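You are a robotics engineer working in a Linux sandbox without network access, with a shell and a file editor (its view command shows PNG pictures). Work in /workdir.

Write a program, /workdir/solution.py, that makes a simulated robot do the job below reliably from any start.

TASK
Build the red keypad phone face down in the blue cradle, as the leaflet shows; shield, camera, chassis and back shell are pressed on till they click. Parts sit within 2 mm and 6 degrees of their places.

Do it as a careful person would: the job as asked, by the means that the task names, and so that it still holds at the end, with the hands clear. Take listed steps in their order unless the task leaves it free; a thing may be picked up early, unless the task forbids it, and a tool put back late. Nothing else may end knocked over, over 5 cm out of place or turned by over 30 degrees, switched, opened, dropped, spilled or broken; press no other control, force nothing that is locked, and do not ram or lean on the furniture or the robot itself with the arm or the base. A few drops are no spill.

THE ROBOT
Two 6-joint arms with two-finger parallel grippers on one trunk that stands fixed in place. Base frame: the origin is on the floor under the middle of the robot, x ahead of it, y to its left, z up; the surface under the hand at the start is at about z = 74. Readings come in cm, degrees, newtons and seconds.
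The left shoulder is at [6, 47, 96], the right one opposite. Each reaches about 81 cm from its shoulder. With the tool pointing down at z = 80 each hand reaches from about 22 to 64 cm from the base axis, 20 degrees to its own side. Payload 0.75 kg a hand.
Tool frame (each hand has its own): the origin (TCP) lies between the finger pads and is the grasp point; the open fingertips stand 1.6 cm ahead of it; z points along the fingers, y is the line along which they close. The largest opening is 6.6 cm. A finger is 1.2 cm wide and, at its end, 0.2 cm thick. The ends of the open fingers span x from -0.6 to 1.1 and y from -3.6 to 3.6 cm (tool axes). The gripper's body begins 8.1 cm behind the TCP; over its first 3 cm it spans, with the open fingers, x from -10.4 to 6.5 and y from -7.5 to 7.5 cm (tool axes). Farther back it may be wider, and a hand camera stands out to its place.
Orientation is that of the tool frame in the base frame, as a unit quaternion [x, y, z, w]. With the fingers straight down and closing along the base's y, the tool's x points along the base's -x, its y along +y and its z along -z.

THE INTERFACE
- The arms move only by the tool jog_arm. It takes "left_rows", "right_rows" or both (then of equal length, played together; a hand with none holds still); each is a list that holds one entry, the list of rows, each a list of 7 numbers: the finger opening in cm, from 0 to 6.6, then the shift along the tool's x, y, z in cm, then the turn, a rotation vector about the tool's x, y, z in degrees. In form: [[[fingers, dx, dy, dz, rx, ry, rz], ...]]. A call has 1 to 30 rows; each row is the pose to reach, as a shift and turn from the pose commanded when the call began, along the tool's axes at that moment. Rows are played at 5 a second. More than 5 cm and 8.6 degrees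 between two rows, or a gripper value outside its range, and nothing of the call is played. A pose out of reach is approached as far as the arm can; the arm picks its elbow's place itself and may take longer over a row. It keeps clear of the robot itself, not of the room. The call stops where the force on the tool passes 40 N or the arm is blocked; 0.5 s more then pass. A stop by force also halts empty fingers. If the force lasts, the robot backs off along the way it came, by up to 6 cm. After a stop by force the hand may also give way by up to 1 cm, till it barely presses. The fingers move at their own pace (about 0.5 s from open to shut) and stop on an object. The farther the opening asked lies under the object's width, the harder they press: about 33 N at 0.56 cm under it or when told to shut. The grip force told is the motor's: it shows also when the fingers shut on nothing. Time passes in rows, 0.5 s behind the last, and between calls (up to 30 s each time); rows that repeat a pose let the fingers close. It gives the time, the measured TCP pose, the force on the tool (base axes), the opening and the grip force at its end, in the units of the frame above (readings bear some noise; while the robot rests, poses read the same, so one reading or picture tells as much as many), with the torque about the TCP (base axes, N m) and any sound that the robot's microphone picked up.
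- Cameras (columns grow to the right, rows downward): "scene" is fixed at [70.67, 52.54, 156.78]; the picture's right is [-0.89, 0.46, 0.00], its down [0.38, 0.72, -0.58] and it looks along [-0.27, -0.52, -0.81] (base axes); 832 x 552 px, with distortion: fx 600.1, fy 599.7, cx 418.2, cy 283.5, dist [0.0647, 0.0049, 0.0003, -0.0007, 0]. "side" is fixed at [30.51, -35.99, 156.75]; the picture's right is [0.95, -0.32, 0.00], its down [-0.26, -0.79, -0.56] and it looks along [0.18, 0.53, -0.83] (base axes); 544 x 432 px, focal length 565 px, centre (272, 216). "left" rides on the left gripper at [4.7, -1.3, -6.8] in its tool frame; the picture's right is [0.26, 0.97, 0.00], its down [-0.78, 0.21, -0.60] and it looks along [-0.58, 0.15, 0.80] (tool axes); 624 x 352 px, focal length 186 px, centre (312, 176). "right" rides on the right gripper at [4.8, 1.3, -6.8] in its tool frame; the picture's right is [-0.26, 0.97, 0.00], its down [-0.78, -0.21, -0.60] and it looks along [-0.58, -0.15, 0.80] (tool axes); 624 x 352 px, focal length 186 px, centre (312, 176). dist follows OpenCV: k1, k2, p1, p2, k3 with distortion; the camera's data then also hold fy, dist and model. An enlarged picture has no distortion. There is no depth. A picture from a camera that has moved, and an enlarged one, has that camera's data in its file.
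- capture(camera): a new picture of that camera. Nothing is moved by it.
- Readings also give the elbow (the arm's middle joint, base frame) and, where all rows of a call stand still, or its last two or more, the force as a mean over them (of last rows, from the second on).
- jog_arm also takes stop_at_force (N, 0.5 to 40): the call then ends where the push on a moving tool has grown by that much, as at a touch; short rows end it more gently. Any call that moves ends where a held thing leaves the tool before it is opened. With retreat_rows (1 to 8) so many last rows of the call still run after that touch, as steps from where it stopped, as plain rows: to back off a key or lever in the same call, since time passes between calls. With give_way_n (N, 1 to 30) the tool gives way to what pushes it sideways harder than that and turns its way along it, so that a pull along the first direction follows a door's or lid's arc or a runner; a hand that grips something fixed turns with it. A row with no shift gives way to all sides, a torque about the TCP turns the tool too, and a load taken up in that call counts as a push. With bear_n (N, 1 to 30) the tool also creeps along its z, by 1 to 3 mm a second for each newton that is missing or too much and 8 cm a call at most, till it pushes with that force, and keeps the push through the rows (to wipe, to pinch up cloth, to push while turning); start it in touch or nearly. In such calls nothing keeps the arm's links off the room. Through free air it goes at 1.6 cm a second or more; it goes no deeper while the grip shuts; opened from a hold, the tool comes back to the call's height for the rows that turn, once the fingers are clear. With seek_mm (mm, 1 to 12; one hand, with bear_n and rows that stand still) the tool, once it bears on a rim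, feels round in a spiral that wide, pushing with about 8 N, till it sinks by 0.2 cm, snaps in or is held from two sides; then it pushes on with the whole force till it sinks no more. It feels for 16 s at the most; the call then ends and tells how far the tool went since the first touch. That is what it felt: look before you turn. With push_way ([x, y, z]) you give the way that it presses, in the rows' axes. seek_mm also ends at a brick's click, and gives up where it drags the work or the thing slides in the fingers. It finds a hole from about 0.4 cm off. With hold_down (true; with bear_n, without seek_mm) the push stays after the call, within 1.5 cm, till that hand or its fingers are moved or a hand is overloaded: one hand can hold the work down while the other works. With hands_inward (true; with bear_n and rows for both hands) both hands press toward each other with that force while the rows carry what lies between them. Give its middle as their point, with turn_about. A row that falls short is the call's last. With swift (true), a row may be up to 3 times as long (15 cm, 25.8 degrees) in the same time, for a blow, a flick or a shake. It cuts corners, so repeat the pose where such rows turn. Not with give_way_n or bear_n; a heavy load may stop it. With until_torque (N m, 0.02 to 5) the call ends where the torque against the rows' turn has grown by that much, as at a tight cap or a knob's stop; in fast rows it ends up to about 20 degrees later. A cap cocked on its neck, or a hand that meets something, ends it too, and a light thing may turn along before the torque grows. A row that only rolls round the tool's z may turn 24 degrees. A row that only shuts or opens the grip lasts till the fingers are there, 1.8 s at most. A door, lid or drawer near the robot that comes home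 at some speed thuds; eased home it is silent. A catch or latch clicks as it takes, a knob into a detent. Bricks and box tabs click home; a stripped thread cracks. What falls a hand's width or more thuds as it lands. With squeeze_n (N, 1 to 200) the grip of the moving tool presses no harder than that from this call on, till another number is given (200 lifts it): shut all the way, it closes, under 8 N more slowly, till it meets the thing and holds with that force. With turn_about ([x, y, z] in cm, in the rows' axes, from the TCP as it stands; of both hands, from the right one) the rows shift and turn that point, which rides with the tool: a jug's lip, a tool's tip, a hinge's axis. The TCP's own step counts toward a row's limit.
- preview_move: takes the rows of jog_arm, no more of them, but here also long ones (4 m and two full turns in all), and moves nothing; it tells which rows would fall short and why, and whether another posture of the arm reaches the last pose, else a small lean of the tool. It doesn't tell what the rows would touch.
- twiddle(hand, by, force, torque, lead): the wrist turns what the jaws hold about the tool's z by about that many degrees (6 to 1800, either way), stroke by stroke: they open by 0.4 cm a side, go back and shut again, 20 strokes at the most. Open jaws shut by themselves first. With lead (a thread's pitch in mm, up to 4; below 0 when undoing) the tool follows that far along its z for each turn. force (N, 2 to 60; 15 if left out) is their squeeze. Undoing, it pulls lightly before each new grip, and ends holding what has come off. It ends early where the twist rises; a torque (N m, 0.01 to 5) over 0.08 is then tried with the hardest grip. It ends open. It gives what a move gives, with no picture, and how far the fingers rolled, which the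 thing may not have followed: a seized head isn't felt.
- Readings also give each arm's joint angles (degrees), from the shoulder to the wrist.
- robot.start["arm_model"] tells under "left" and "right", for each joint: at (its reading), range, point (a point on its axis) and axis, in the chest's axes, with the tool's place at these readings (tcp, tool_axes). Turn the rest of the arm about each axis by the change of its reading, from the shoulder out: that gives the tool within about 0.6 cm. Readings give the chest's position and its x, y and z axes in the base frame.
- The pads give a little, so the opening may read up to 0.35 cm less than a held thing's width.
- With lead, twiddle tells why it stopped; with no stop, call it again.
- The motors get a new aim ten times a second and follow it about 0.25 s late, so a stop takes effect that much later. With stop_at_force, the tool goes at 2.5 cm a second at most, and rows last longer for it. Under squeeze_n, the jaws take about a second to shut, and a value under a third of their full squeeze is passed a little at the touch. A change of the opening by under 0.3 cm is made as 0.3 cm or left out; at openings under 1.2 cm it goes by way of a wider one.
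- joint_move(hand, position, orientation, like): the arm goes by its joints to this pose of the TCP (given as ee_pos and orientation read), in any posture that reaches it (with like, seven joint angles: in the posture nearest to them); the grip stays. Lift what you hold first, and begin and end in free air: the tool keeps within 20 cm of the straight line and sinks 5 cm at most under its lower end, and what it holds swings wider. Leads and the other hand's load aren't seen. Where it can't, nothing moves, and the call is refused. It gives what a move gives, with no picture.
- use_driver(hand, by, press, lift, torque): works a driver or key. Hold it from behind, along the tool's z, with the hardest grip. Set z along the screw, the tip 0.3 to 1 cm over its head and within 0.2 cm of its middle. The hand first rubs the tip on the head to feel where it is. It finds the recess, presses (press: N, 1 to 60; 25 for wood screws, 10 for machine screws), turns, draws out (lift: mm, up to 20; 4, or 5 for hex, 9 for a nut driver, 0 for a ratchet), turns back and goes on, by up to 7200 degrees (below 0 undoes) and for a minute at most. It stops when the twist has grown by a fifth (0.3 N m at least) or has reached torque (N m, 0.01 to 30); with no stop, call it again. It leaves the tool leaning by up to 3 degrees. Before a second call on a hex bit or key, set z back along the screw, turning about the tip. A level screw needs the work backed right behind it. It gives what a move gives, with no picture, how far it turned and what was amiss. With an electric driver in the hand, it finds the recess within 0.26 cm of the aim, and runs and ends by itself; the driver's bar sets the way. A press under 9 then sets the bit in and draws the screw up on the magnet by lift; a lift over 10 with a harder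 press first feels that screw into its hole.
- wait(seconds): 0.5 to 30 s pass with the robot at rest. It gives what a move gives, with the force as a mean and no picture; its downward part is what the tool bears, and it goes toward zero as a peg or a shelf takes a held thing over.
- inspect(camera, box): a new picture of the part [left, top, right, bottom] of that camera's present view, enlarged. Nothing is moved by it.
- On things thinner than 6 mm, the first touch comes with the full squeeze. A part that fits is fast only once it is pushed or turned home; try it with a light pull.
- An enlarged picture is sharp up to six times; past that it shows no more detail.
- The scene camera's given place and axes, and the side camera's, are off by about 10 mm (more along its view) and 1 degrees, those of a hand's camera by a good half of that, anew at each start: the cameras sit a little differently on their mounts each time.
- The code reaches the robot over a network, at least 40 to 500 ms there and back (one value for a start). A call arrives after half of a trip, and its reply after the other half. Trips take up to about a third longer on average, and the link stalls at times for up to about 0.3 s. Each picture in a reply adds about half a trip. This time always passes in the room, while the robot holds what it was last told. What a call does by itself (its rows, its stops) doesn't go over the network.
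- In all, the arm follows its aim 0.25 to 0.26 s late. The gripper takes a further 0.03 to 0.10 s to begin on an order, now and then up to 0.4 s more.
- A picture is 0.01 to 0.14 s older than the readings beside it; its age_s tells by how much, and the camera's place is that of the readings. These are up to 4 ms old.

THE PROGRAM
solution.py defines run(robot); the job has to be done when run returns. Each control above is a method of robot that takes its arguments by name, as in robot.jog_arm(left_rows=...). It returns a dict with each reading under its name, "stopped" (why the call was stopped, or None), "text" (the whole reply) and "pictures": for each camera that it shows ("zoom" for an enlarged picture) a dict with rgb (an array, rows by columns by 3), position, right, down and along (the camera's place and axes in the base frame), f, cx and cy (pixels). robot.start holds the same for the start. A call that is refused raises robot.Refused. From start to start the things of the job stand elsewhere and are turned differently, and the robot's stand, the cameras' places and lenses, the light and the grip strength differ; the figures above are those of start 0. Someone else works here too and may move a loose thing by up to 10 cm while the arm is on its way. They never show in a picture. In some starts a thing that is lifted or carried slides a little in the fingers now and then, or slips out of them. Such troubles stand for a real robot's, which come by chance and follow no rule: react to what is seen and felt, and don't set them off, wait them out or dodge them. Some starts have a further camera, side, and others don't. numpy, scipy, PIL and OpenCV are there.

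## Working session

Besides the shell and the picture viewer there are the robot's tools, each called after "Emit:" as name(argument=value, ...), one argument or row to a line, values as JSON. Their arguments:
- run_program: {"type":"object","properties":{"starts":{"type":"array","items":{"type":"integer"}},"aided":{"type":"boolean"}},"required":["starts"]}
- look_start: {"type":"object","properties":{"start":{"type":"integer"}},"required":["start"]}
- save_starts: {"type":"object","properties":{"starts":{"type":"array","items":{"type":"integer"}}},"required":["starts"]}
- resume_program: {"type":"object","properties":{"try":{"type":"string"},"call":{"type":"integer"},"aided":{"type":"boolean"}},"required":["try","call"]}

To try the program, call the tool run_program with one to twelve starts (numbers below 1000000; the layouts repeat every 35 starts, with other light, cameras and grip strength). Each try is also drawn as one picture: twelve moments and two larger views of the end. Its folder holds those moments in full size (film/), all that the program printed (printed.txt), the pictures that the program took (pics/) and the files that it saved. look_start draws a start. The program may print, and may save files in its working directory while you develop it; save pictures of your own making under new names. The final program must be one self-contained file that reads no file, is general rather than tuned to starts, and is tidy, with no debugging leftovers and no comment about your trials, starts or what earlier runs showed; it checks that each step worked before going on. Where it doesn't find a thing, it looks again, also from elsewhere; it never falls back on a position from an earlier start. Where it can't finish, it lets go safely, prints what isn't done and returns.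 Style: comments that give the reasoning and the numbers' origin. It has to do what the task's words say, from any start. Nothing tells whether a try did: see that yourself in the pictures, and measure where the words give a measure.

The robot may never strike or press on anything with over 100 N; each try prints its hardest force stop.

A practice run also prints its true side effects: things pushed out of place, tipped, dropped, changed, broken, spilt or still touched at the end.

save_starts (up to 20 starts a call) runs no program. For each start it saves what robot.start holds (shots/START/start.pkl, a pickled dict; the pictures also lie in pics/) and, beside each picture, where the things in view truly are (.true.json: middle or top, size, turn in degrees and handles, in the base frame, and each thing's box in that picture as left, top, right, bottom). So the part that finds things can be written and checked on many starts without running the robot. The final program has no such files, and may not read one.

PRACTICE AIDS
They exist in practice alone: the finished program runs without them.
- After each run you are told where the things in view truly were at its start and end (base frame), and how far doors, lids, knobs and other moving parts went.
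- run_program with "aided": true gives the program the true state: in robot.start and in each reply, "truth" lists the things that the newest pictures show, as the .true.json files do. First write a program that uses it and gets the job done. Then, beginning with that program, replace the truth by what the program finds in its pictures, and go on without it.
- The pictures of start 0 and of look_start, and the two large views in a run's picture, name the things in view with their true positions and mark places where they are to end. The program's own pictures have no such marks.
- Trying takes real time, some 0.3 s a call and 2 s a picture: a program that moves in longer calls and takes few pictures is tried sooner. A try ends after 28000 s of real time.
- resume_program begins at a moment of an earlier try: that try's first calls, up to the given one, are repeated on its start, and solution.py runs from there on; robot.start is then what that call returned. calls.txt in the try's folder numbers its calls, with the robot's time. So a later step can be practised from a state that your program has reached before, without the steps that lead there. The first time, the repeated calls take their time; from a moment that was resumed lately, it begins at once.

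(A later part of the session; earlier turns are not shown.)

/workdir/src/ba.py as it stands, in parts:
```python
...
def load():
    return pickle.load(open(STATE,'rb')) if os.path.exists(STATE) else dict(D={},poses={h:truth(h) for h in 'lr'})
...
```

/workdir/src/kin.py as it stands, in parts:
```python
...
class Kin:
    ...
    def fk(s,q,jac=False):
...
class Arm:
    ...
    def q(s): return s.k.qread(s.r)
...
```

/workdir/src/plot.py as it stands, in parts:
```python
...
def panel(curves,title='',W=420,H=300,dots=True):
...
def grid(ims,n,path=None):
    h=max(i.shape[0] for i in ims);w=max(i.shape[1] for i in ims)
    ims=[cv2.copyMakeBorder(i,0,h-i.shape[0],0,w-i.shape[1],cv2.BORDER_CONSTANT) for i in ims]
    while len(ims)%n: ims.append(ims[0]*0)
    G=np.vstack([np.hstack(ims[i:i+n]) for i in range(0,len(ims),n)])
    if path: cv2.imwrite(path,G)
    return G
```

```bash
cd /workdir/src; cat ba.py boot.py fb.py plot.py show.py; cat ../start0/pics/000_left.json; python3 -c "
import pickle
s=pickle.load(open('/workdir/shots/0/start.pkl','rb'))
print(s.keys()); print(s['arm_model']); print(s['text'][:1500])"; cat /workdir/shots/0/pics/*scene.true.json | head -c 2500
```

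```text
# dev: bundle adjustment of the literals in b_models.py that have three decimals
import ast,re,pickle,os,scipy.sparse as sp
from boot import *; from show import S; from plot import grid
SRC='/workdir/src/b_models.py'; STATE='/workdir/data/ba.pkl'
class Lits:
    def __init__(s,src=SRC):
        s.src=src; s.text=open(src).read(); tree=ast.parse(s.text); s.items=[]; L=s.text.split('\n')
        class V(ast.NodeTransformer):
            def visit_Constant(v,n):
                if isinstance(n.value,float) and re.fullmatch(r'\d+\.\d{3}',L[n.lineno-1][n.col_offset:n.end_col_offset]):
                    s.items.append((v.fn,n.lineno,n.col_offset,n.end_col_offset,n.value))
                    return ast.parse(f'_P[{len(s.items)-1}]',mode='eval').body
                return n
        for f in tree.body:
            if isinstance(f,ast.FunctionDef): v=V(); v.fn=f.name; v.visit(f)
        s.p=np.array([i[4] for i in s.items]); s.p0=s.p.copy(); s.env={'_P':s.p}
        exec(compile(ast.fix_missing_locations(tree),src,'exec'),s.env)
    def build(s,n): return s.env[n]()
    def save(s):
        L=s.text.split('\n')
        for (f,l,a,b,_),v in sorted(zip(s.items,s.p),key=lambda t:(-t[0][1],-t[0][2])): L[l-1]=L[l-1][:a]+f'{v:.3f}'+L[l-1][b:]
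        open(s.src,'w').write('\n'.join(L))
def P_(x,y,z,yaw=0): return pose(turn(0,0,yaw),(x,y,z))
ORG={'l':np.array([46.5,12,74]),'r':np.array([46.5,-3,74])}
def truth(h):
    import json,glob
    out={}
    for f in glob.glob(f"/workdir/shots/{0 if h=='l' else 1}/pics/*.true.json"):
        for t in json.load(open(f))['things']:
            if t['name'] in NAMES: out[NAMES[t['name']]]=P_(*(np.r_[t['centre'][:2],t['foot_top_z'][0]]-ORG[h]),t['yaw']+90)
    out['bench']=np.eye(4); return out
NAMES={'front housing':'housing','display module':'display','rubber keypad':'keypad','earpiece capsule':'earpiece','blue microphone':'microphone','green main board':'board','processor shield':'shield','camera module':'camera','brass buzzer motor':'buzzer','grey chassis':'chassis','round loudspeaker':'loudspeaker','white torch lamp':'lamp','yellow battery':'battery','red back shell':'shell'}
VIEWS={}
for k in S:
    if k[0]!='f': VIEWS.setdefault(k.rsplit('_',1)[0],[]).append(k)
PIC={k:Picture(S[k]['pic']) for v in VIEWS.values() for k in v}
def rd(k): return shift(-ORG[k[0]])@PIC[k].read_pose
def load():
    return pickle.load(open(STATE,'rb')) if os.path.exists(STATE) else dict(D={},poses={h:truth(h) for h in 'lr'})
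def cam(st,k): return st['D'][k.rsplit('_',1)[0]]@rd(k)
def things(lit,st,h):
    return [Thing(n,lit.build(n),st['poses'][h][n]) for n in ['bench',*NAMES.values()] if n in lit.env and n in st['poses'][h]]
def fingermask(h):
    g=np.stack([PIC[k].soft.max(2) for k in PIC if k[0]==h and k.endswith('full')])
    return cv2.dilate((np.percentile(g,90,0)<85).astype(np.uint8),np.ones((7,7)))
FM={h:fingermask(h) for h in 'lr'}
def edges(k,c,L,**kw):
    E=Edges(PIC[k],c,L,range(len(L)),**kw); full=PIC[k.rsplit('_',1)[0]+'_full']
    px=np.clip(full.pixels(E.seen).astype(int),0,full.size-1); E.keep(FM[k[0]][px[:,1],px[:,0]]==0); return E
def adjust(lit,st,reaches,views=None,sig=0.1,only=None):
    views=views or list(st['D'])
    for R in reaches:
        L={h:things(lit,st,h) for h in 'lr'}; np_=len(lit.p); dE={}
        for i,it in enumerate(lit.items):
            if it[0] in ('bench',*NAMES.values()) and (only is None or it[0] in only):
                a=Thing('',lit.build(it[0])).ends; lit.p[i]+=1e-4; b=Thing('',lit.build(it[0])).ends; lit.p[i]-=1e-4
                dE.setdefault(it[0],[]).append((i,(b-a)/1e-4))
        col={}; n=np_
        for v in views: col[v]=n; n+=6
        for h in 'lr':
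            for t in L[h][1:]: col[h,t.name]=n; n+=6
        Js=[];offs=[];ms=[];Ws=[];tag=[]
        for v in views:
            for k in VIEWS[v]:
                c=cam(st,k); E=edges(k,c,L[v[0]],spacing=5,most=900)
                if not len(E.thing): continue
                z=PIC[k].f/186; off,m=E.search(int(max(2,R*z**0.7))); J=np.zeros((len(off),n),np.float32)
                J[:,col[v]:col[v]+6]=-E.leverage(cam(st,v+'_full')[:3,3])
                for j,t in enumerate(L[v[0]]):
                    w=E.thing==j
                    if not w.any(): continue
                    if j: J[w,col[v[0],t.name]:col[v[0],t.name]+6]=E.leverage(t.pose[:3,3])[w]
                    g=E.gain[w]@t.pose[:3,:3]; a=E.along[w,None]
                    for i,d in dE.get(t.name,[]): J[w,i]=np.sum(g*(d[E.edge[w],0]*(1-a)+d[E.edge[w],1]*a),1)
                Js.append(sp.csr_matrix(J)); offs.append(off); ms.append(m); Ws.append(E.weight); tag.append(np.full(len(off),z**0.7))
        J=sp.vstack(Js).astype(float); off,m,W,Z=np.vstack(offs),np.vstack(ms),np.concatenate(Ws),np.concatenate(tag)
        pr=np.zeros(n); r0=np.zeros(n); pr[:np_]=1/sig**2; r0[:np_]=lit.p0-lit.p
        for v in views: pr[col[v]:col[v]+6]=[1,1,1,.1,.1,.1]
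        for h in 'lr':
            T=truth(h)
            for t in L[h][1:]: c=col[h,t.name]; pr[c:c+6]=1/np.array([.03,.03,.01,.02,.02,.4])**2; r0[c:c+6]=difference(T[t.name],t.pose)
        d=np.zeros(n)
        for s in np.geomspace(max(R/2,.9),0.7,5):
            t,w=assign(off,m,J@d,(s*Z**0.5)[:,None]); ww=w*W*0.3/Z**.5
            H=(J.multiply(ww[:,None]).T@J).toarray()+np.diag(pr); d=np.linalg.solve(H,J.T@(ww*t)+pr*r0)
        lit.p+=d[:np_]; lit.sd=np.sqrt(np.diag(np.linalg.inv(H)))[:np_]
        for v in views: c=cam(st,v+'_full'); st['D'][v]=nudged(c,d[col[v]:col[v]+6])@inverse(c)@st['D'][v]
        for h in 'lr':
            for x in L[h][1:]: st['poses'][h][x.name]=nudged(x.pose,d[col[h,x.name]:col[h,x.name]+6])
        print('R',R,'n',len(W),'found %.3f rms %.3f'%((w*W).sum()/W.sum(),np.sqrt(np.sum(ww*(t-J@d)**2)/ww.sum())))
def save(lit,st): lit.save(); pickle.dump(st,open(STATE,'wb'))
def look(lit,st,keys,n=2,k=1.25,path='/workdir/v/a.png'):
    ims=[]
    for x in keys:
        E=edges(x,cam(st,x),things(lit,st,x[0]),spacing=5,most=900); w=None
        if len(E.thing): off,m=E.search(3); w=assign(off,m,np.zeros(len(m)),1.2)[1]
        ims.append(cv2.putText(overlay(PIC[x],E,w=w,k=k),x,(4,14),0,.5,(0,255,255)))
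    grid(ims,n,path)
def flat(st,k,name,z,ppc,box,step=.5):
    im,_=rectify(PIC[k],inverse(st['poses'][k[0]][name])@cam(st,k),*box,z,ppc); return ruled(im,*box,ppc,step)
# dev: bundle adjustment helpers
from c_vision import *
np.set_printoptions(precision=3,suppress=True,linewidth=200)
def overlay(pic,E,off=None,w=None,k=1.5):
    im=cv2.resize((255*(pic.rgb[...,::-1]/255.)**0.7).astype(np.uint8),None,fx=k,fy=k,interpolation=cv2.INTER_CUBIC)
    for i,p in enumerate(E.pixel):
        c=(0,255,0) if w is None or w[i]>0.5 else (255,0,255)
        cv2.circle(im,tuple(int(16*((x+0.5)*k-0.5)) for x in p),16,c,-1,cv2.LINE_AA,4)
    return im
def coarse(pic,cam,things,used,sig,rounds=7,n=700):
    about=cam[:3,3]
    E=Edges(pic,cam,things,used,spacing=8,most=150); R=45
    off,m=E.search(R); 
    offsets=np.arange(-R-2,R+3); line=E.pixel[:,None]+offsets[:,None]*E.across[:,None]
    t=tones(pic.colours(line)); prof=(E.likeness(t[:,4:]-t[:,:-4])*E.weight[:,None]).astype(np.float32)
    J=-E.leverage(about); mu=np.zeros(6); C=np.diag(np.array(sig,float)**2)
    for r in range(rounds):
        s=max(0.8,0.4*np.sqrt(np.mean(np.sum((J@C)*J,1))))
        P=cv2.GaussianBlur(prof,(int(s*3)*2+1,1),s)
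        X=ROUND.multivariate_normal(mu,C,n); idx=np.clip(np.rint(X@J.T).astype(int)+R,0,2*R)
        sc=P[np.arange(len(J)),idx].sum(1); b=X[np.argsort(-sc)[:n//12]]; mu=b.mean(0); C=np.cov(b.T)*1.3+1e-9*np.eye(6)
    return nudged(cam,mu,about)
def assign(off,m,pred,s):
    w=m*np.exp(-0.5*((off-pred[:,None])/s)**2); tot=w.sum(1)
    return (w*off).sum(1)/np.maximum(tot,1e-9),tot/(tot+0.15)
def fitcam(pics,cam,things,used,reach=(12,6,3)):
    for R in reach:
        Es=[Edges(p,cam,things,used) for p in pics]; about=cam[:3,3]
        J=np.vstack([-E.leverage(about) for E in Es]); S=[E.search(R) for E in Es]
        off=np.vstack([s[0] for s in S]); m=np.vstack([s[1] for s in S]); W=np.concatenate([E.weight for E in Es]); d=np.zeros(6)
        for s in np.geomspace(R/2,0.9,6):
            t,w=assign(off,m,J@d,s); ww=w*W
            d=np.linalg.solve((J*ww[:,None]).T@J+np.diag([1,1,1,.1,.1,.1]),J.T@(ww*t))
        cam=nudged(cam,d,about)
    return cam,(ww.sum()/W.sum(),np.sqrt(np.sum(ww*(t-J@d)**2)/ww.sum()))
def rectify(pic,cam,x0,x1,y0,y1,z,ppc):
    # picture up = +x, left = +y
    X=x1-(np.arange(int((x1-x0)*ppc))+.5)/ppc; Y=y1-(np.arange(int((y1-y0)*ppc))+.5)/ppc
    P=np.stack([*np.meshgrid(X,Y,indexing='ij'),np.full((len(X),len(Y)),z)],-1)
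    px=pic.pixels(carry(inverse(cam),P)).astype(np.float32)
    return cv2.remap((255*(pic.rgb[...,::-1]/255.)**0.7).astype(np.uint8),px[...,0],px[...,1],cv2.INTER_CUBIC),pic.inside(px,2)
def ruled(im,x0,x1,y0,y1,ppc,step=1):
    im=im.copy()
    for x in np.arange(np.ceil(x0/step)*step,x1,step):
        v=int((x1-x)*ppc); cv2.putText(im,f'{x:g}',(0,v+4),0,0.4,(0,255,255))
        for y in np.arange(np.ceil(y0/step)*step,y1,step):
            cv2.drawMarker(im,(int((y1-y)*ppc),v),(0,255,255),cv2.MARKER_CROSS,5)
    for y in np.arange(np.ceil(y0/step)*step,y1,step): cv2.putText(im,f'{y:g}',(int((y1-y)*ppc)-8,12),0,0.4,(0,255,255))
    return im
# dev: finger model and camera mounts
from ba import *
import kin
def mount(shot,T): return inverse(T)@Picture(shot).read_pose
def FL(lit,g): return [Thing('f',lit.env['finger'](s),shift(0,s*g/2,0)) for s in (1,-1)]
G={}
for h in ('left','right'):
    G[h]=[(Picture(s['pic']),s['g'],mount(s['pic'],s['T'])) for k,s in S.items() if k.startswith('f:'+h)]
import kin
for s in range(35):
    st_=pickle.load(open(f'/workdir/shots/{s}/start.pkl','rb'))
    for h in ('left','right'):
        p=st_['pictures'][h]; G[s,h]=[(Picture(p),st_[h+'_finger_gap'],mount(p,kin.Kin(st_,h).read(st_)))]
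def fadjust(lit,C,keys,reaches,sig):
    idx=[i for i,it in enumerate(lit.items) if it[0]=='finger']; m_=len(idx)
    for R in reaches:
        dE={}
        for j,i in enumerate(idx):
            a=[t.ends for t in FL(lit,0)]; lit.p[i]+=1e-4; b=[t.ends for t in FL(lit,0)]; lit.p[i]-=1e-4; dE[j]=(np.array(b)-np.array(a))/1e-4
        n=m_+6*len(keys); Js=[];offs=[];ms=[];Ws=[];tag=[]; pr=np.zeros((n,n)); r0=np.zeros(n); pr[:m_,:m_]=np.eye(m_)/sig**2
        for a,k in enumerate(keys):
            c=C[k]; sl=slice(m_+6*a,m_+6*a+6); c0=G[k][0][2]
            Wp=np.zeros((6,6)); Wp[:3,:3]=c0[:3,:3]@np.diag(1/np.array([.35,.35,.6])**2)@c0[:3,:3].T; Wp[3:,3:]=np.eye(3)/.6**2; pr[sl,sl]=Wp; r0[sl]=difference(c0,c)
            for p,g,_ in G[k]:
                if g<.5: continue
                E=Edges(p,c,FL(lit,g),[0,1],spacing=4); off,m=E.search(int(R*(p.f/186)**.7)); J=np.zeros((len(off),n)); J[:,sl]=-E.leverage(c[:3,3])
                al=E.along[:,None]
                for j in dE: J[:,j]=np.sum(E.gain*(dE[j][E.thing,E.edge,0]*(1-al)+dE[j][E.thing,E.edge,1]*al),1)
                Js.append(sp.csr_matrix(J)); offs.append(off); ms.append(m); Ws.append(E.weight); tag.append(np.full(len(off),a))
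        J=sp.vstack(Js); off,m,W,tag=np.vstack(offs),np.vstack(ms),np.concatenate(Ws),np.concatenate(tag); d=np.zeros(n)
        for s in np.geomspace(R,max(.8,R/6),5):
            t,w=assign(off,m,J@d,s); ww=w*W*0.3/s**2; H=(J.multiply(ww[:,None]).T@J).toarray()+pr; d=np.linalg.solve(H,J.T@(ww*t)+pr@r0)
        lit.p[idx]+=d[:m_]
        for a,k in enumerate(keys): C[k]=nudged(C[k],d[m_+6*a:m_+6*a+6])
        q=np.bincount(tag,w*W)/np.bincount(tag,W)
        print(R,'found %.2f rms %.2f'%((w*W).sum()/W.sum(),np.sqrt(np.sum(ww*(t-J@d)**2)/ww.sum())),lit.p[idx])
    print('sd',np.sqrt(np.diag(np.linalg.inv(H)))[:m_]); return q
import cv2,numpy as np
COL=[(255,0,0),(0,140,0),(0,0,255),(200,0,200),(0,150,200),(120,120,0),(0,0,0),(128,128,128)]*4
def panel(curves,title='',W=420,H=300,dots=True):
    im=np.full((H,W,3),255,np.uint8)
    X=np.concatenate([np.asarray(c[0],float) for c in curves]);Y=np.concatenate([np.asarray(c[1],float) for c in curves])
    x0,x1,y0,y1=np.nanmin(X),np.nanmax(X)+1e-9,np.nanmin(Y),np.nanmax(Y)+1e-9
    f=lambda x,y:(int(45+(x-x0)/(x1-x0)*(W-55)),int(H-20-(y-y0)/(y1-y0)*(H-40)))
    def ticks(a,b):
        s=10**np.floor(np.log10((b-a)/3)); s*=[m for m in (1,2,5,10) if (b-a)/(s*m)<=8][0]
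        return np.arange(np.ceil(a/s)*s,b,s)
    for t in ticks(x0,x1): cv2.line(im,f(t,y0),f(t,y1),(225,225,225)); cv2.putText(im,f'{t:.3g}',(f(t,y0)[0]-8,H-5),0,0.35,(0,0,0))
    for t in ticks(y0,y1): cv2.line(im,f(x0,t),f(x1,t),(225,225,225)); cv2.putText(im,f'{t:.3g}',(2,f(x0,t)[1]+3),0,0.35,(0,0,0))
    for c,col in zip(curves,COL):
        P=[f(x,y) for x,y in zip(c[0],c[1])]
        if len(c)<3: cv2.polylines(im,[np.array(P)],False,col,1,cv2.LINE_AA)
        if dots:
            for p in P: cv2.circle(im,p,2,col,-1)
    cv2.putText(im,title,(50,14),0,0.5,(0,0,0)); return im
def grid(ims,n,path=None):
    h=max(i.shape[0] for i in ims);w=max(i.shape[1] for i in ims)
    ims=[cv2.copyMakeBorder(i,0,h-i.shape[0],0,w-i.shape[1],cv2.BORDER_CONSTANT) for i in ims]
    while len(ims)%n: ims.append(ims[0]*0)
    G=np.vstack([np.hstack(ims[i:i+n]) for i in range(0,len(ims),n)])
    if path: cv2.imwrite(path,G)
    return G
import pickle,cv2,numpy as np
from plot import grid
S={}
for h in 'lrf':
    for s in pickle.load(open(f'/workdir/data/model_{h}.pkl','rb')): S[h+':'+s['name']]=s
def bright(im,g=0.7): return (255*(im/255.)**g).astype(np.uint8)
def show(names,n=2,path='/workdir/v/a.png',k=1.25):
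    ims=[]
    for x in names:
        im=cv2.resize(bright(S[x]['pic']['rgb'][...,::-1]),None,fx=k,fy=k,interpolation=cv2.INTER_CUBIC); cv2.putText(im,x,(4,14),0,0.5,(0,255,255)); ims.append(im)
    grid(ims,n,path)
{"position": [35.74, 34.73, 106.57], "right": [-0.255, 0.9669, 0.0068], "down": [0.7806, 0.2017, 0.5915], "along": [0.5706, 0.156, -0.8063], "f": 186.1, "cx": 312.0, "cy": 176.0, "age_s": 0.024}dict_keys(['stopped', 'text', 't', 'left_ee_pos', 'left_orientation', 'left_ft_force', 'left_torque', 'left_finger_gap', 'left_grasp_force', 'left_joint angles', 'left_elbow', 'right_ee_pos', 'right_orientation', 'right_ft_force', 'right_torque', 'right_finger_gap', 'right_grasp_force', 'right_joint angles', 'right_elbow', 'chest position', 'chest axes', 'pictures', 'arm_model'])
{'left': {'at': [17.76, 1.96, 0.0, 99.54, 0.03, 79.08, 17.63], 'range': [[-175.0, 175.0], [-104.0, 70.0], [0.0, 0.0], [2.0, 178.0], [-175.0, 175.0], [-105.0, 126.0], [-175.0, 175.0]], 'point': [[6.0, 47.0, -4.8], [6.0, 47.0, 0.0], [6.0, 47.0, 0.0], [12.65, 44.87, 29.78], [31.31, 38.89, 25.79], [40.64, 35.9, 23.8], [40.54, 35.93, 13.32]], 'axis': [[0.0, 0.0, -1.0], [0.3051, 0.9523, 0.0], [0.0, 0.0, 0.0], [0.3051, 0.9523, 0.0], [-0.9332, 0.2989, 0.1994], [0.305, 0.9524, -0.0005], [0.0099, -0.0027, 0.9999]], 'slides': [False, False, False, False, False, False, False], 'tcp': [40.45, 35.96, 3.82], 'tool_axes': [[-1.0, 0.0014, 0.0091], [0.0015, 1.0, 0.0026], [-0.0091, 0.0026, -1.0]]}, 'right': {'at': [54.91, 30.89, 0.0, 59.01, -0.01, 90.9, 54.78], 'range': [[-175.0, 175.0], [-104.0, 70.0], [0.0, 0.0], [2.0, 178.0], [-175.0, 175.0], [-105.0, 126.0], [-175.0, 175.0]], 'point': [[6.0, -47.0, -4.81], [6.0, -47.0, 0.0], [6.0, -47.0, 0.0], [17.79, -30.22, 22.69], [29.29, -13.85, 22.72], [35.04, -5.67, 22.74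], [34.96, -5.79, 12.27]], 'axis': [[0.0, 0.0, 1.0], [-0.8182, 0.5749, 0.0], [0.0, 0.0, 0.0], [-0.8182, 0.5749, 0.0], [0.5749, 0.8182, 0.0017], [-0.8182, 0.5749, -0.0001], [-0.0079, -0.0114, -0.9999]], 'slides': [False, False, False, False, False, False, False], 'tcp': [34.89, -5.9, 2.77], 'tool_axes': [[-1.0, -0.0015, 0.0071], [-0.0016, 0.9999, -0.0114], [-0.0071, -0.0114, -0.9999]]}}
t: 0.0
left_ee_pos: [40.44, 35.97, 99.82]
left_orientation: [0.001, 1.0, 0.002, -0.004]
left_ft_force: [-1.4, -0.2, -0.2]
left_torque: [0.03, 0.02, 0.0]
left_finger_gap: 6.59
left_grasp_force: 0.0
left_joint angles: [17.8, 2.0, 0.0, 99.5, 0.0, 79.1, 17.6]
left_elbow: [12.58, 44.91, 125.78]
right_ee_pos: [34.89, -5.91, 98.79]
right_orientation: [-0.001, 1.0, -0.006, -0.004]
right_ft_force: [0.3, 0.1, 0.0]
right_torque: [0.03, -0.02, 0.0]
right_finger_gap: 6.59
right_grasp_force: 0.1
right_joint angles: [54.9, 30.9, 0.0, 59.0, 0.0, 90.9, 54.8]
right_elbow: [17.79, -30.19, 118.71]
chest position: [-0.01, -0.01, 96.01]
chest axes: [[1.0, 0.0, 0.0], [0.0, 1.0, 0.0], [0.0, 0.0, 1.0]]
{"time_s": 0.0, "things": [{"name": "front housing", "centre": [53.0, 22.0, 75.6], "size": [5.4, 12.4, 1.0], "yaw": -90.0, "tilt": 0, "foot_top_z": [75.1, 76.1], "box": [379, 394, 470, 462]}, {"name": "display module", "centre": [40.3, 38.5, 75.3], "size": [4.0, 5.0, 0.4], "yaw": -90.0, "tilt": 0, "foot_top_z": [75.1, 75.5], "box": [542, 468, 591, 514]}, {"name": "rubber keypad", "centre": [40.5, 22.0, 75.4], "size": [4.4, 4.2, 0.6], "yaw": -90.0, "tilt": 0, "foot_top_z": [75.1, 75.7], "box": [480, 372, 519, 408]}, {"name": "earpiece capsule", "centre": [44.2, 27.2, 74.6], "size": [1.8, 0.9, 0.4], "yaw": -84.0, "tilt": 0, "foot_top_z": [74.4, 74.8], "box": [490, 425, 502, 440]}, {"name": "blue microphone", "centre":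 [39.7, -5.8, 74.6], "size": [1.2, 0.7, 0.4], "yaw": -101.0, "tilt": 0, "foot_top_z": [74.4, 74.8], "box": [415, 258, 421, 265]}, {"name": "green main board", "centre": [53.0, 2.0, 75.3], "size": [4.7, 11.4, 0.5], "yaw": -90.0, "tilt": 0, "foot_top_z": [75.1, 75.6], "box": [328, 299, 405, 348]}, {"name": "brass buzzer motor", "centre": [44.9, 3.8, 74.6], "size": [1.2, 1.2, 0.4], "yaw": -85.0, "tilt": 0, "foot_top_z": [74.4, 74.8], "box": [413, 310, 421, 317]}, {"name": "round loudspeaker", "centre": [49.7, 37.2, 74.7], "size": [2.0, 2.0, 0.5], "yaw": -84.0, "tilt": 0, "foot_top_z": [74.4, 74.9], "box": [492, 508, 508, 525]}, {"name": "white torch lamp", "centre": [39.9, 31.5, 74.7], "size": [1.2, 1.2, 0.6], "yaw": -92.0, "tilt": 0, "foot_top_z": [74.4, 74.9], "box": [533, 441, 543, 450]}, {"name": "yellow battery", "centre": [40.3, -12.4, 75.4], "size": [3.6, 5.4, 0.6], "yaw": -86.0, "tilt": 0, "foot_top_z": [75.1, 75.7], "box": [380, 221, 416, 248]}, {"name": "processor shield", "centre": [40.5, -1.3, 75.3], "size": [2.6, 1.8, 0.4], "yaw": -90.0, "tilt": 0, "foot_top_z": [75.1, 75.5], "box": [417, 271, 435, 288]}, {"name": "camera module", "centre": [54.1, -15.0, 74.9], "size": [1.2, 1.2, 1.0], "yaw": -112.0, "tilt": 0, "foot_top_z": [74.4, 75.4], "box": [317, 250, 325, 258]}, {"name": "grey chassis", "centre": [53.0, 31.0, 75.7], "size": [5.4, 12.4, 1.1], "yaw": -90.0, "tilt": 0, "foot_top_z": [75.1, 76.2], "box": [407, 445, 505, 523]}, {"name": "red back shell", "centre": [53.0, -7.0, 75.5], "size": [5.4, 12.4, 0.8], "yaw": -90.0, "tilt": 0, "foot_top_z": [75.1, 75.9], "box": [305, 257, 383, 307]}, {"name": "stage clip", "centre": [40.3, -26.0, 75.8], "size": [1.3, 3.6, 2.5], "yaw": -90.0, "tilt": 0, "foot_top_z": [74.6, 77.1], "box": [357, 1
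```

View /workdir/start0/pics/000_scene.png

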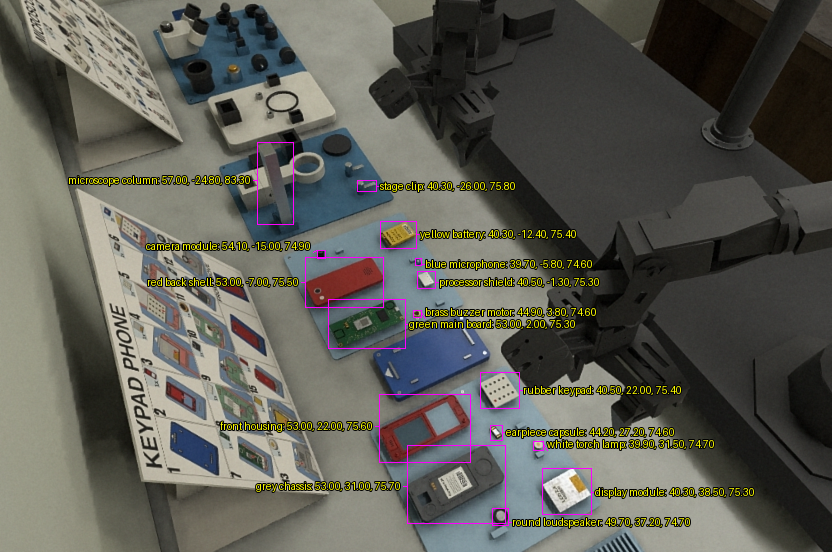

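View /workdir/start0/pics/000_left.png

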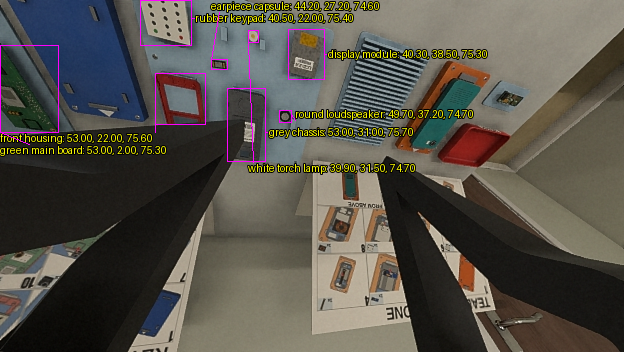

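```bash
cd /workdir/src; cat > /tmp/an13.py <<'E'
import sys; sys.path.insert(0,'/workdir/src')
import pickle
from kin import *; from plot import *
ims=[]
for s in (0,1):
  am,log=pickle.load(open(f'/workdir/runs/013_start{s}/log.pkl','rb'))
  for h in ('left','right'):
    for k in (0,1):
      L=[e for e in log if e.get('tag',(0,0))[:2]==(h,k)]
      qc=np.array([e['qc'] for e in L]); q=np.array([e['q'] for e in L]); t=np.array([e['r']['t'] for e in L])
      lag=qc-q
      print(s,h,k,'q',q[0].round(0),'dt',np.diff(t).mean().round(2),'\n  min',lag.min(0),'\n  max',lag.max(0))
      if s==0 and k==0 or (s==1 and h=='left' and k==1):
        for j in range(6):
          ims.append(panel([(t-t[0],qc[:,j]-qc[0,j]),(t-t[0],q[:,j]-qc[0,j])],f'{s}{h}{k} j{j}',W=330,H=260))
grid(ims,6,'/workdir/v/a.png')
E
python3 /tmp/an13.py
```

```text
0 left 0 q [  50.   47.   61.  -25.   57. -119.] dt 0.9 
  min [-0.232 -2.786 -0.701 -0.53  -0.67  -0.15 ] 
  max [ 0.128 -0.577  0.554 -0.14   0.06   0.337]
0 left 1 q [  48.   24.   97.   -7.   54. -128.] dt 0.89 
  min [-0.19  -2.195 -0.537 -0.264 -0.528 -0.239] 
  max [ 0.241 -0.135  0.372  0.094  0.114  0.286]
0 right 0 q [  50.   46.   61.  -26.   57. -118.] dt 0.89 
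  min [-0.236 -2.313 -1.019 -0.088 -0.286 -0.364] 
  max [ 0.134 -0.146  0.187  0.262  0.351  0.142]
0 right 1 q [  48.   24.   97.   -7.   54. -128.] dt 0.88 
  min [-0.233 -2.433 -0.737 -0.215 -0.533 -0.275] 
  max [ 0.152 -0.138  0.355  0.102  0.116  0.312]
1 left 0 q [  50.   46.   61.  -25.   57. -119.] dt 0.79 
  min [-0.236 -2.422 -0.917 -0.556 -0.546 -0.237] 
  max [ 0.276 -0.354  0.238 -0.159  0.418  0.409]
1 left 1 q [  48.   24.   98.   -7.   54. -128.] dt 0.78 
  min [-0.315 -2.042 -0.879 -0.099 -0.212 -0.572] 
  max [0.192 0.029 0.109 0.203 0.637 0.167]
1 right 0 q [  50.   47.   61.  -25.   57. -119.] dt 0.78 
  min [-0.259 -2.255 -1.129 -0.448 -0.649 -0.362] 
  max [ 0.262 -0.205  0.776 -0.072  0.063  0.402]
1 right 1 q [  48.   24.   97.   -7.   53. -128.] dt 0.79 
  min [-0.285 -2.57  -0.884 -0.087 -0.403 -0.231] 
  max [ 0.114 -0.094  0.387  0.209  0.427  0.202]
```

View /workdir/v/a.png

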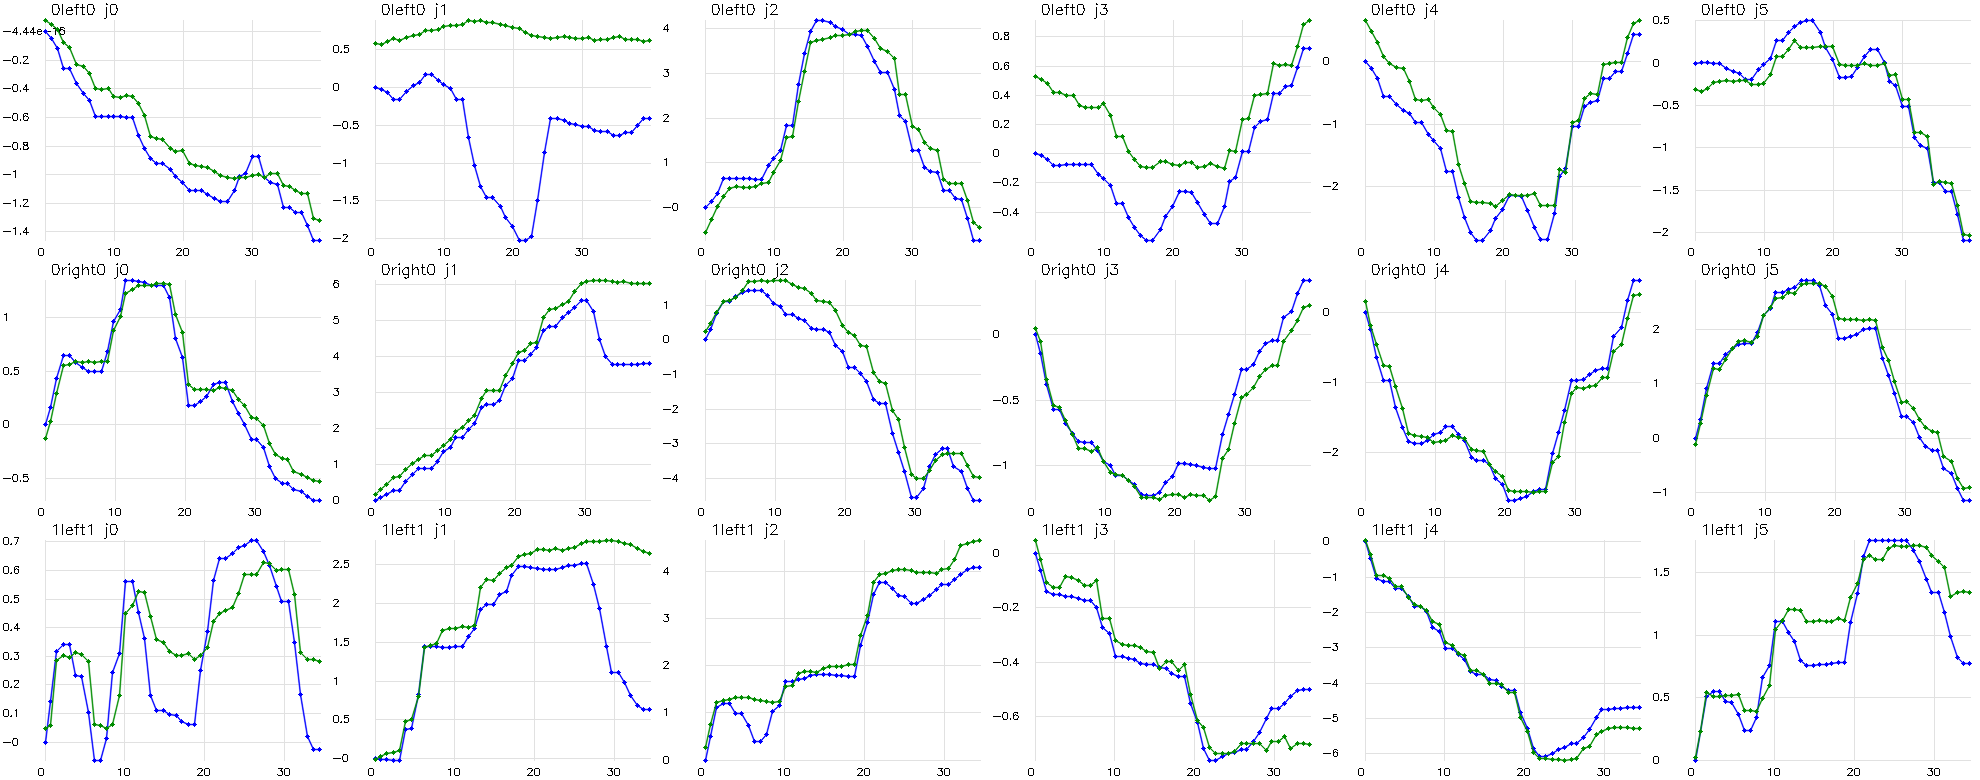

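```bash
cd /workdir/src; cat > /tmp/an13b.py <<'E'
import sys; sys.path.insert(0,'/workdir/src')
import pickle
from kin import *; from plot import *
from scipy.optimize import least_squares
segs=[]
for s in (0,1,2):
  am,log=pickle.load(open(f'/workdir/runs/013_start{s}/log.pkl','rb'))
  for h in ('left','right'):
    K=Kin({'arm_model':am},h)
    for k in (0,1):
      L=[e for e in log if e.get('tag',(0,0))[:2]==(h,k)]
      qc=np.array([e['qc'] for e in L]); q=np.array([e['q'] for e in L]); t=np.array([e['r']['t'] for e in L])
      segs.append((s,h,k,K,qc,q,t))
def pred(qc,q,t,c,w,tau,soft=0):
    lag=qc[1:]-q[:-1]-c; dt=np.diff(t)
    l=np.clip(lag,-w,w)*np.exp(-dt/tau)
    return qc[1:]-c-l
E=np.zeros((len(segs),44,6))
for j in range(6):
    def f(p): return np.concatenate([pred(S[4][:,j],S[5][:,j],S[6],p[1+2*i],p[2+2*i],p[0])-S[5][1:,j] for i,S in enumerate(segs)])
    p0=[15]
    for S in segs: l=S[4][:,j]-S[5][:,j]; p0+=[(l.max()+l.min())/2,(l.max()-l.min())/2*.9]
    r=least_squares(f,p0,loss='soft_l1',f_scale=.03)
    print(j,'tau %.1f rms %.3f'%(r.x[0],np.sqrt(np.mean(r.fun**2))),'\n c',r.x[1::2].round(2),'\n w',r.x[2::2].round(2))
    E[:,:,j]=r.fun.reshape(len(segs),-1)
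ims=[]
for i,S in enumerate(segs):
    J=S[3].fk(S[5][0],True)[1]; e=E[i]@J.T; print(S[:3],np.sqrt((e**2).mean(0)),np.abs(e).max(0))
for j in range(6):
    cur=[]
    for i,S in enumerate(segs[:8]):
        cur.append((np.diff(S[5][:,j]),S[4][1:,j]-S[5][1:,j],0))
    ims.append(panel(cur,f'j{j} lag vs dq',W=600,H=400))
grid(ims,3,'/workdir/v/a.png')
E
python3 /tmp/an13b.py
```

```text
0 tau 9.3 rms 0.029 
 c [-0.01  0.03 -0.05 -0.03  0.1  -0.05 -0.01 -0.08 -0.05  0.08 -0.01  0.01] 
 w [0.19 0.2  0.17 0.15 0.26 0.23 0.23 0.17 0.17 0.19 0.13 0.16]
1 tau 36.4 rms 0.048 
 c [-1.42 -1.21 -1.46 -1.29 -1.43 -1.23 -2.13 -1.3  -1.43 -1.37 -1.29 -1.12] 
 w [1.41 1.05 1.2  1.12 1.02 1.24 1.8  1.17 2.86 1.2  0.93 1.08]
2 tau 7.9 rms 0.085 
 c [-0.08 -0.13 -0.38 -0.22 -0.36 -0.5  -0.14 -0.32 -0.39 -0.4  -0.26 -0.44] 
 w [0.48 0.4  0.56 0.52 0.43 0.42 0.87 0.57 0.6  0.52 0.56 0.48]
3 tau 43.8 rms 0.026 
 c [-0.34 -0.07  0.1  -0.04 -0.37  0.08 -0.26  0.07  0.02 -0.15 -0.15 -0.17] 
 w [0.15 0.15 0.11 0.13 0.13 0.13 0.15 0.11 0.19 0.1  0.12 0.13]
4 tau 11.4 rms 0.067 
 c [-0.33 -0.14  0.03 -0.21 -0.05  0.25 -0.21 -0.01 -0.01  0.13 -0.06  0.08] 
 w [0.25 0.26 0.19 0.28 0.29 0.32 0.21 0.26 0.32 0.32 0.32 0.26]
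5 tau 15.1 rms 0.055 
 c [ 0.09  0.   -0.11  0.02  0.14 -0.23  0.04  0.01 -0.19  0.33  0.01  0.18] 
 w [0.22 0.23 0.2  0.2  0.24 0.35 0.23 0.17 0.31 0.24 0.18 0.21]
(0, 'left', 0) [0.023 0.028 0.044 0.05  0.042 0.039] [0.074 0.065 0.12  0.137 0.105 0.101]
(0, 'left', 1) [0.02  0.023 0.035 0.044 0.04  0.023] [0.045 0.085 0.095 0.125 0.099 0.069]
(0, 'right', 0) [0.033 0.039 0.055 0.07  0.064 0.041] [0.078 0.091 0.156 0.189 0.172 0.119]
(0, 'right', 1) [0.027 0.026 0.03  0.05  0.044 0.034] [0.084 0.079 0.076 0.106 0.11  0.09 ]
(1, 'left', 0) [0.029 0.033 0.062 0.062 0.048 0.042] [0.086 0.096 0.171 0.146 0.11  0.123]
(1, 'left', 1) [0.031 0.045 0.052 0.078 0.064 0.042] [0.081 0.183 0.192 0.223 0.145 0.129]
(1, 'right', 0) [0.046 0.041 0.096 0.117 0.086 0.052] [0.128 0.113 0.321 0.365 0.302 0.129]
(1, 'right', 1) [0.028 0.036 0.042 0.057 0.048 0.038] [0.083 0.107 0.123 0.166 0.132 0.092]
(2, 'left', 0) [0.028 0.03  0.055 0.057 0.038 0.045] [0.098 0.078 0.15  0.128 0.108 0.132]
(2, 'left', 1) [0.027 0.023 0.032 0.047 0.042 0.037] [0.119 0.052 0.098 0.156 0.122 0.156]
(2, 'right', 0) [0.031 0.04  0.055 0.07  0.047 0.043] [0.073 0.104 0.149 0.192 0.131 0.093]
(2, 'right', 1) [0.022 0.024 0.041 0.051 0.039 0.033] [0.052 0.075 0.108 0.12  0.096 0.093]
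```

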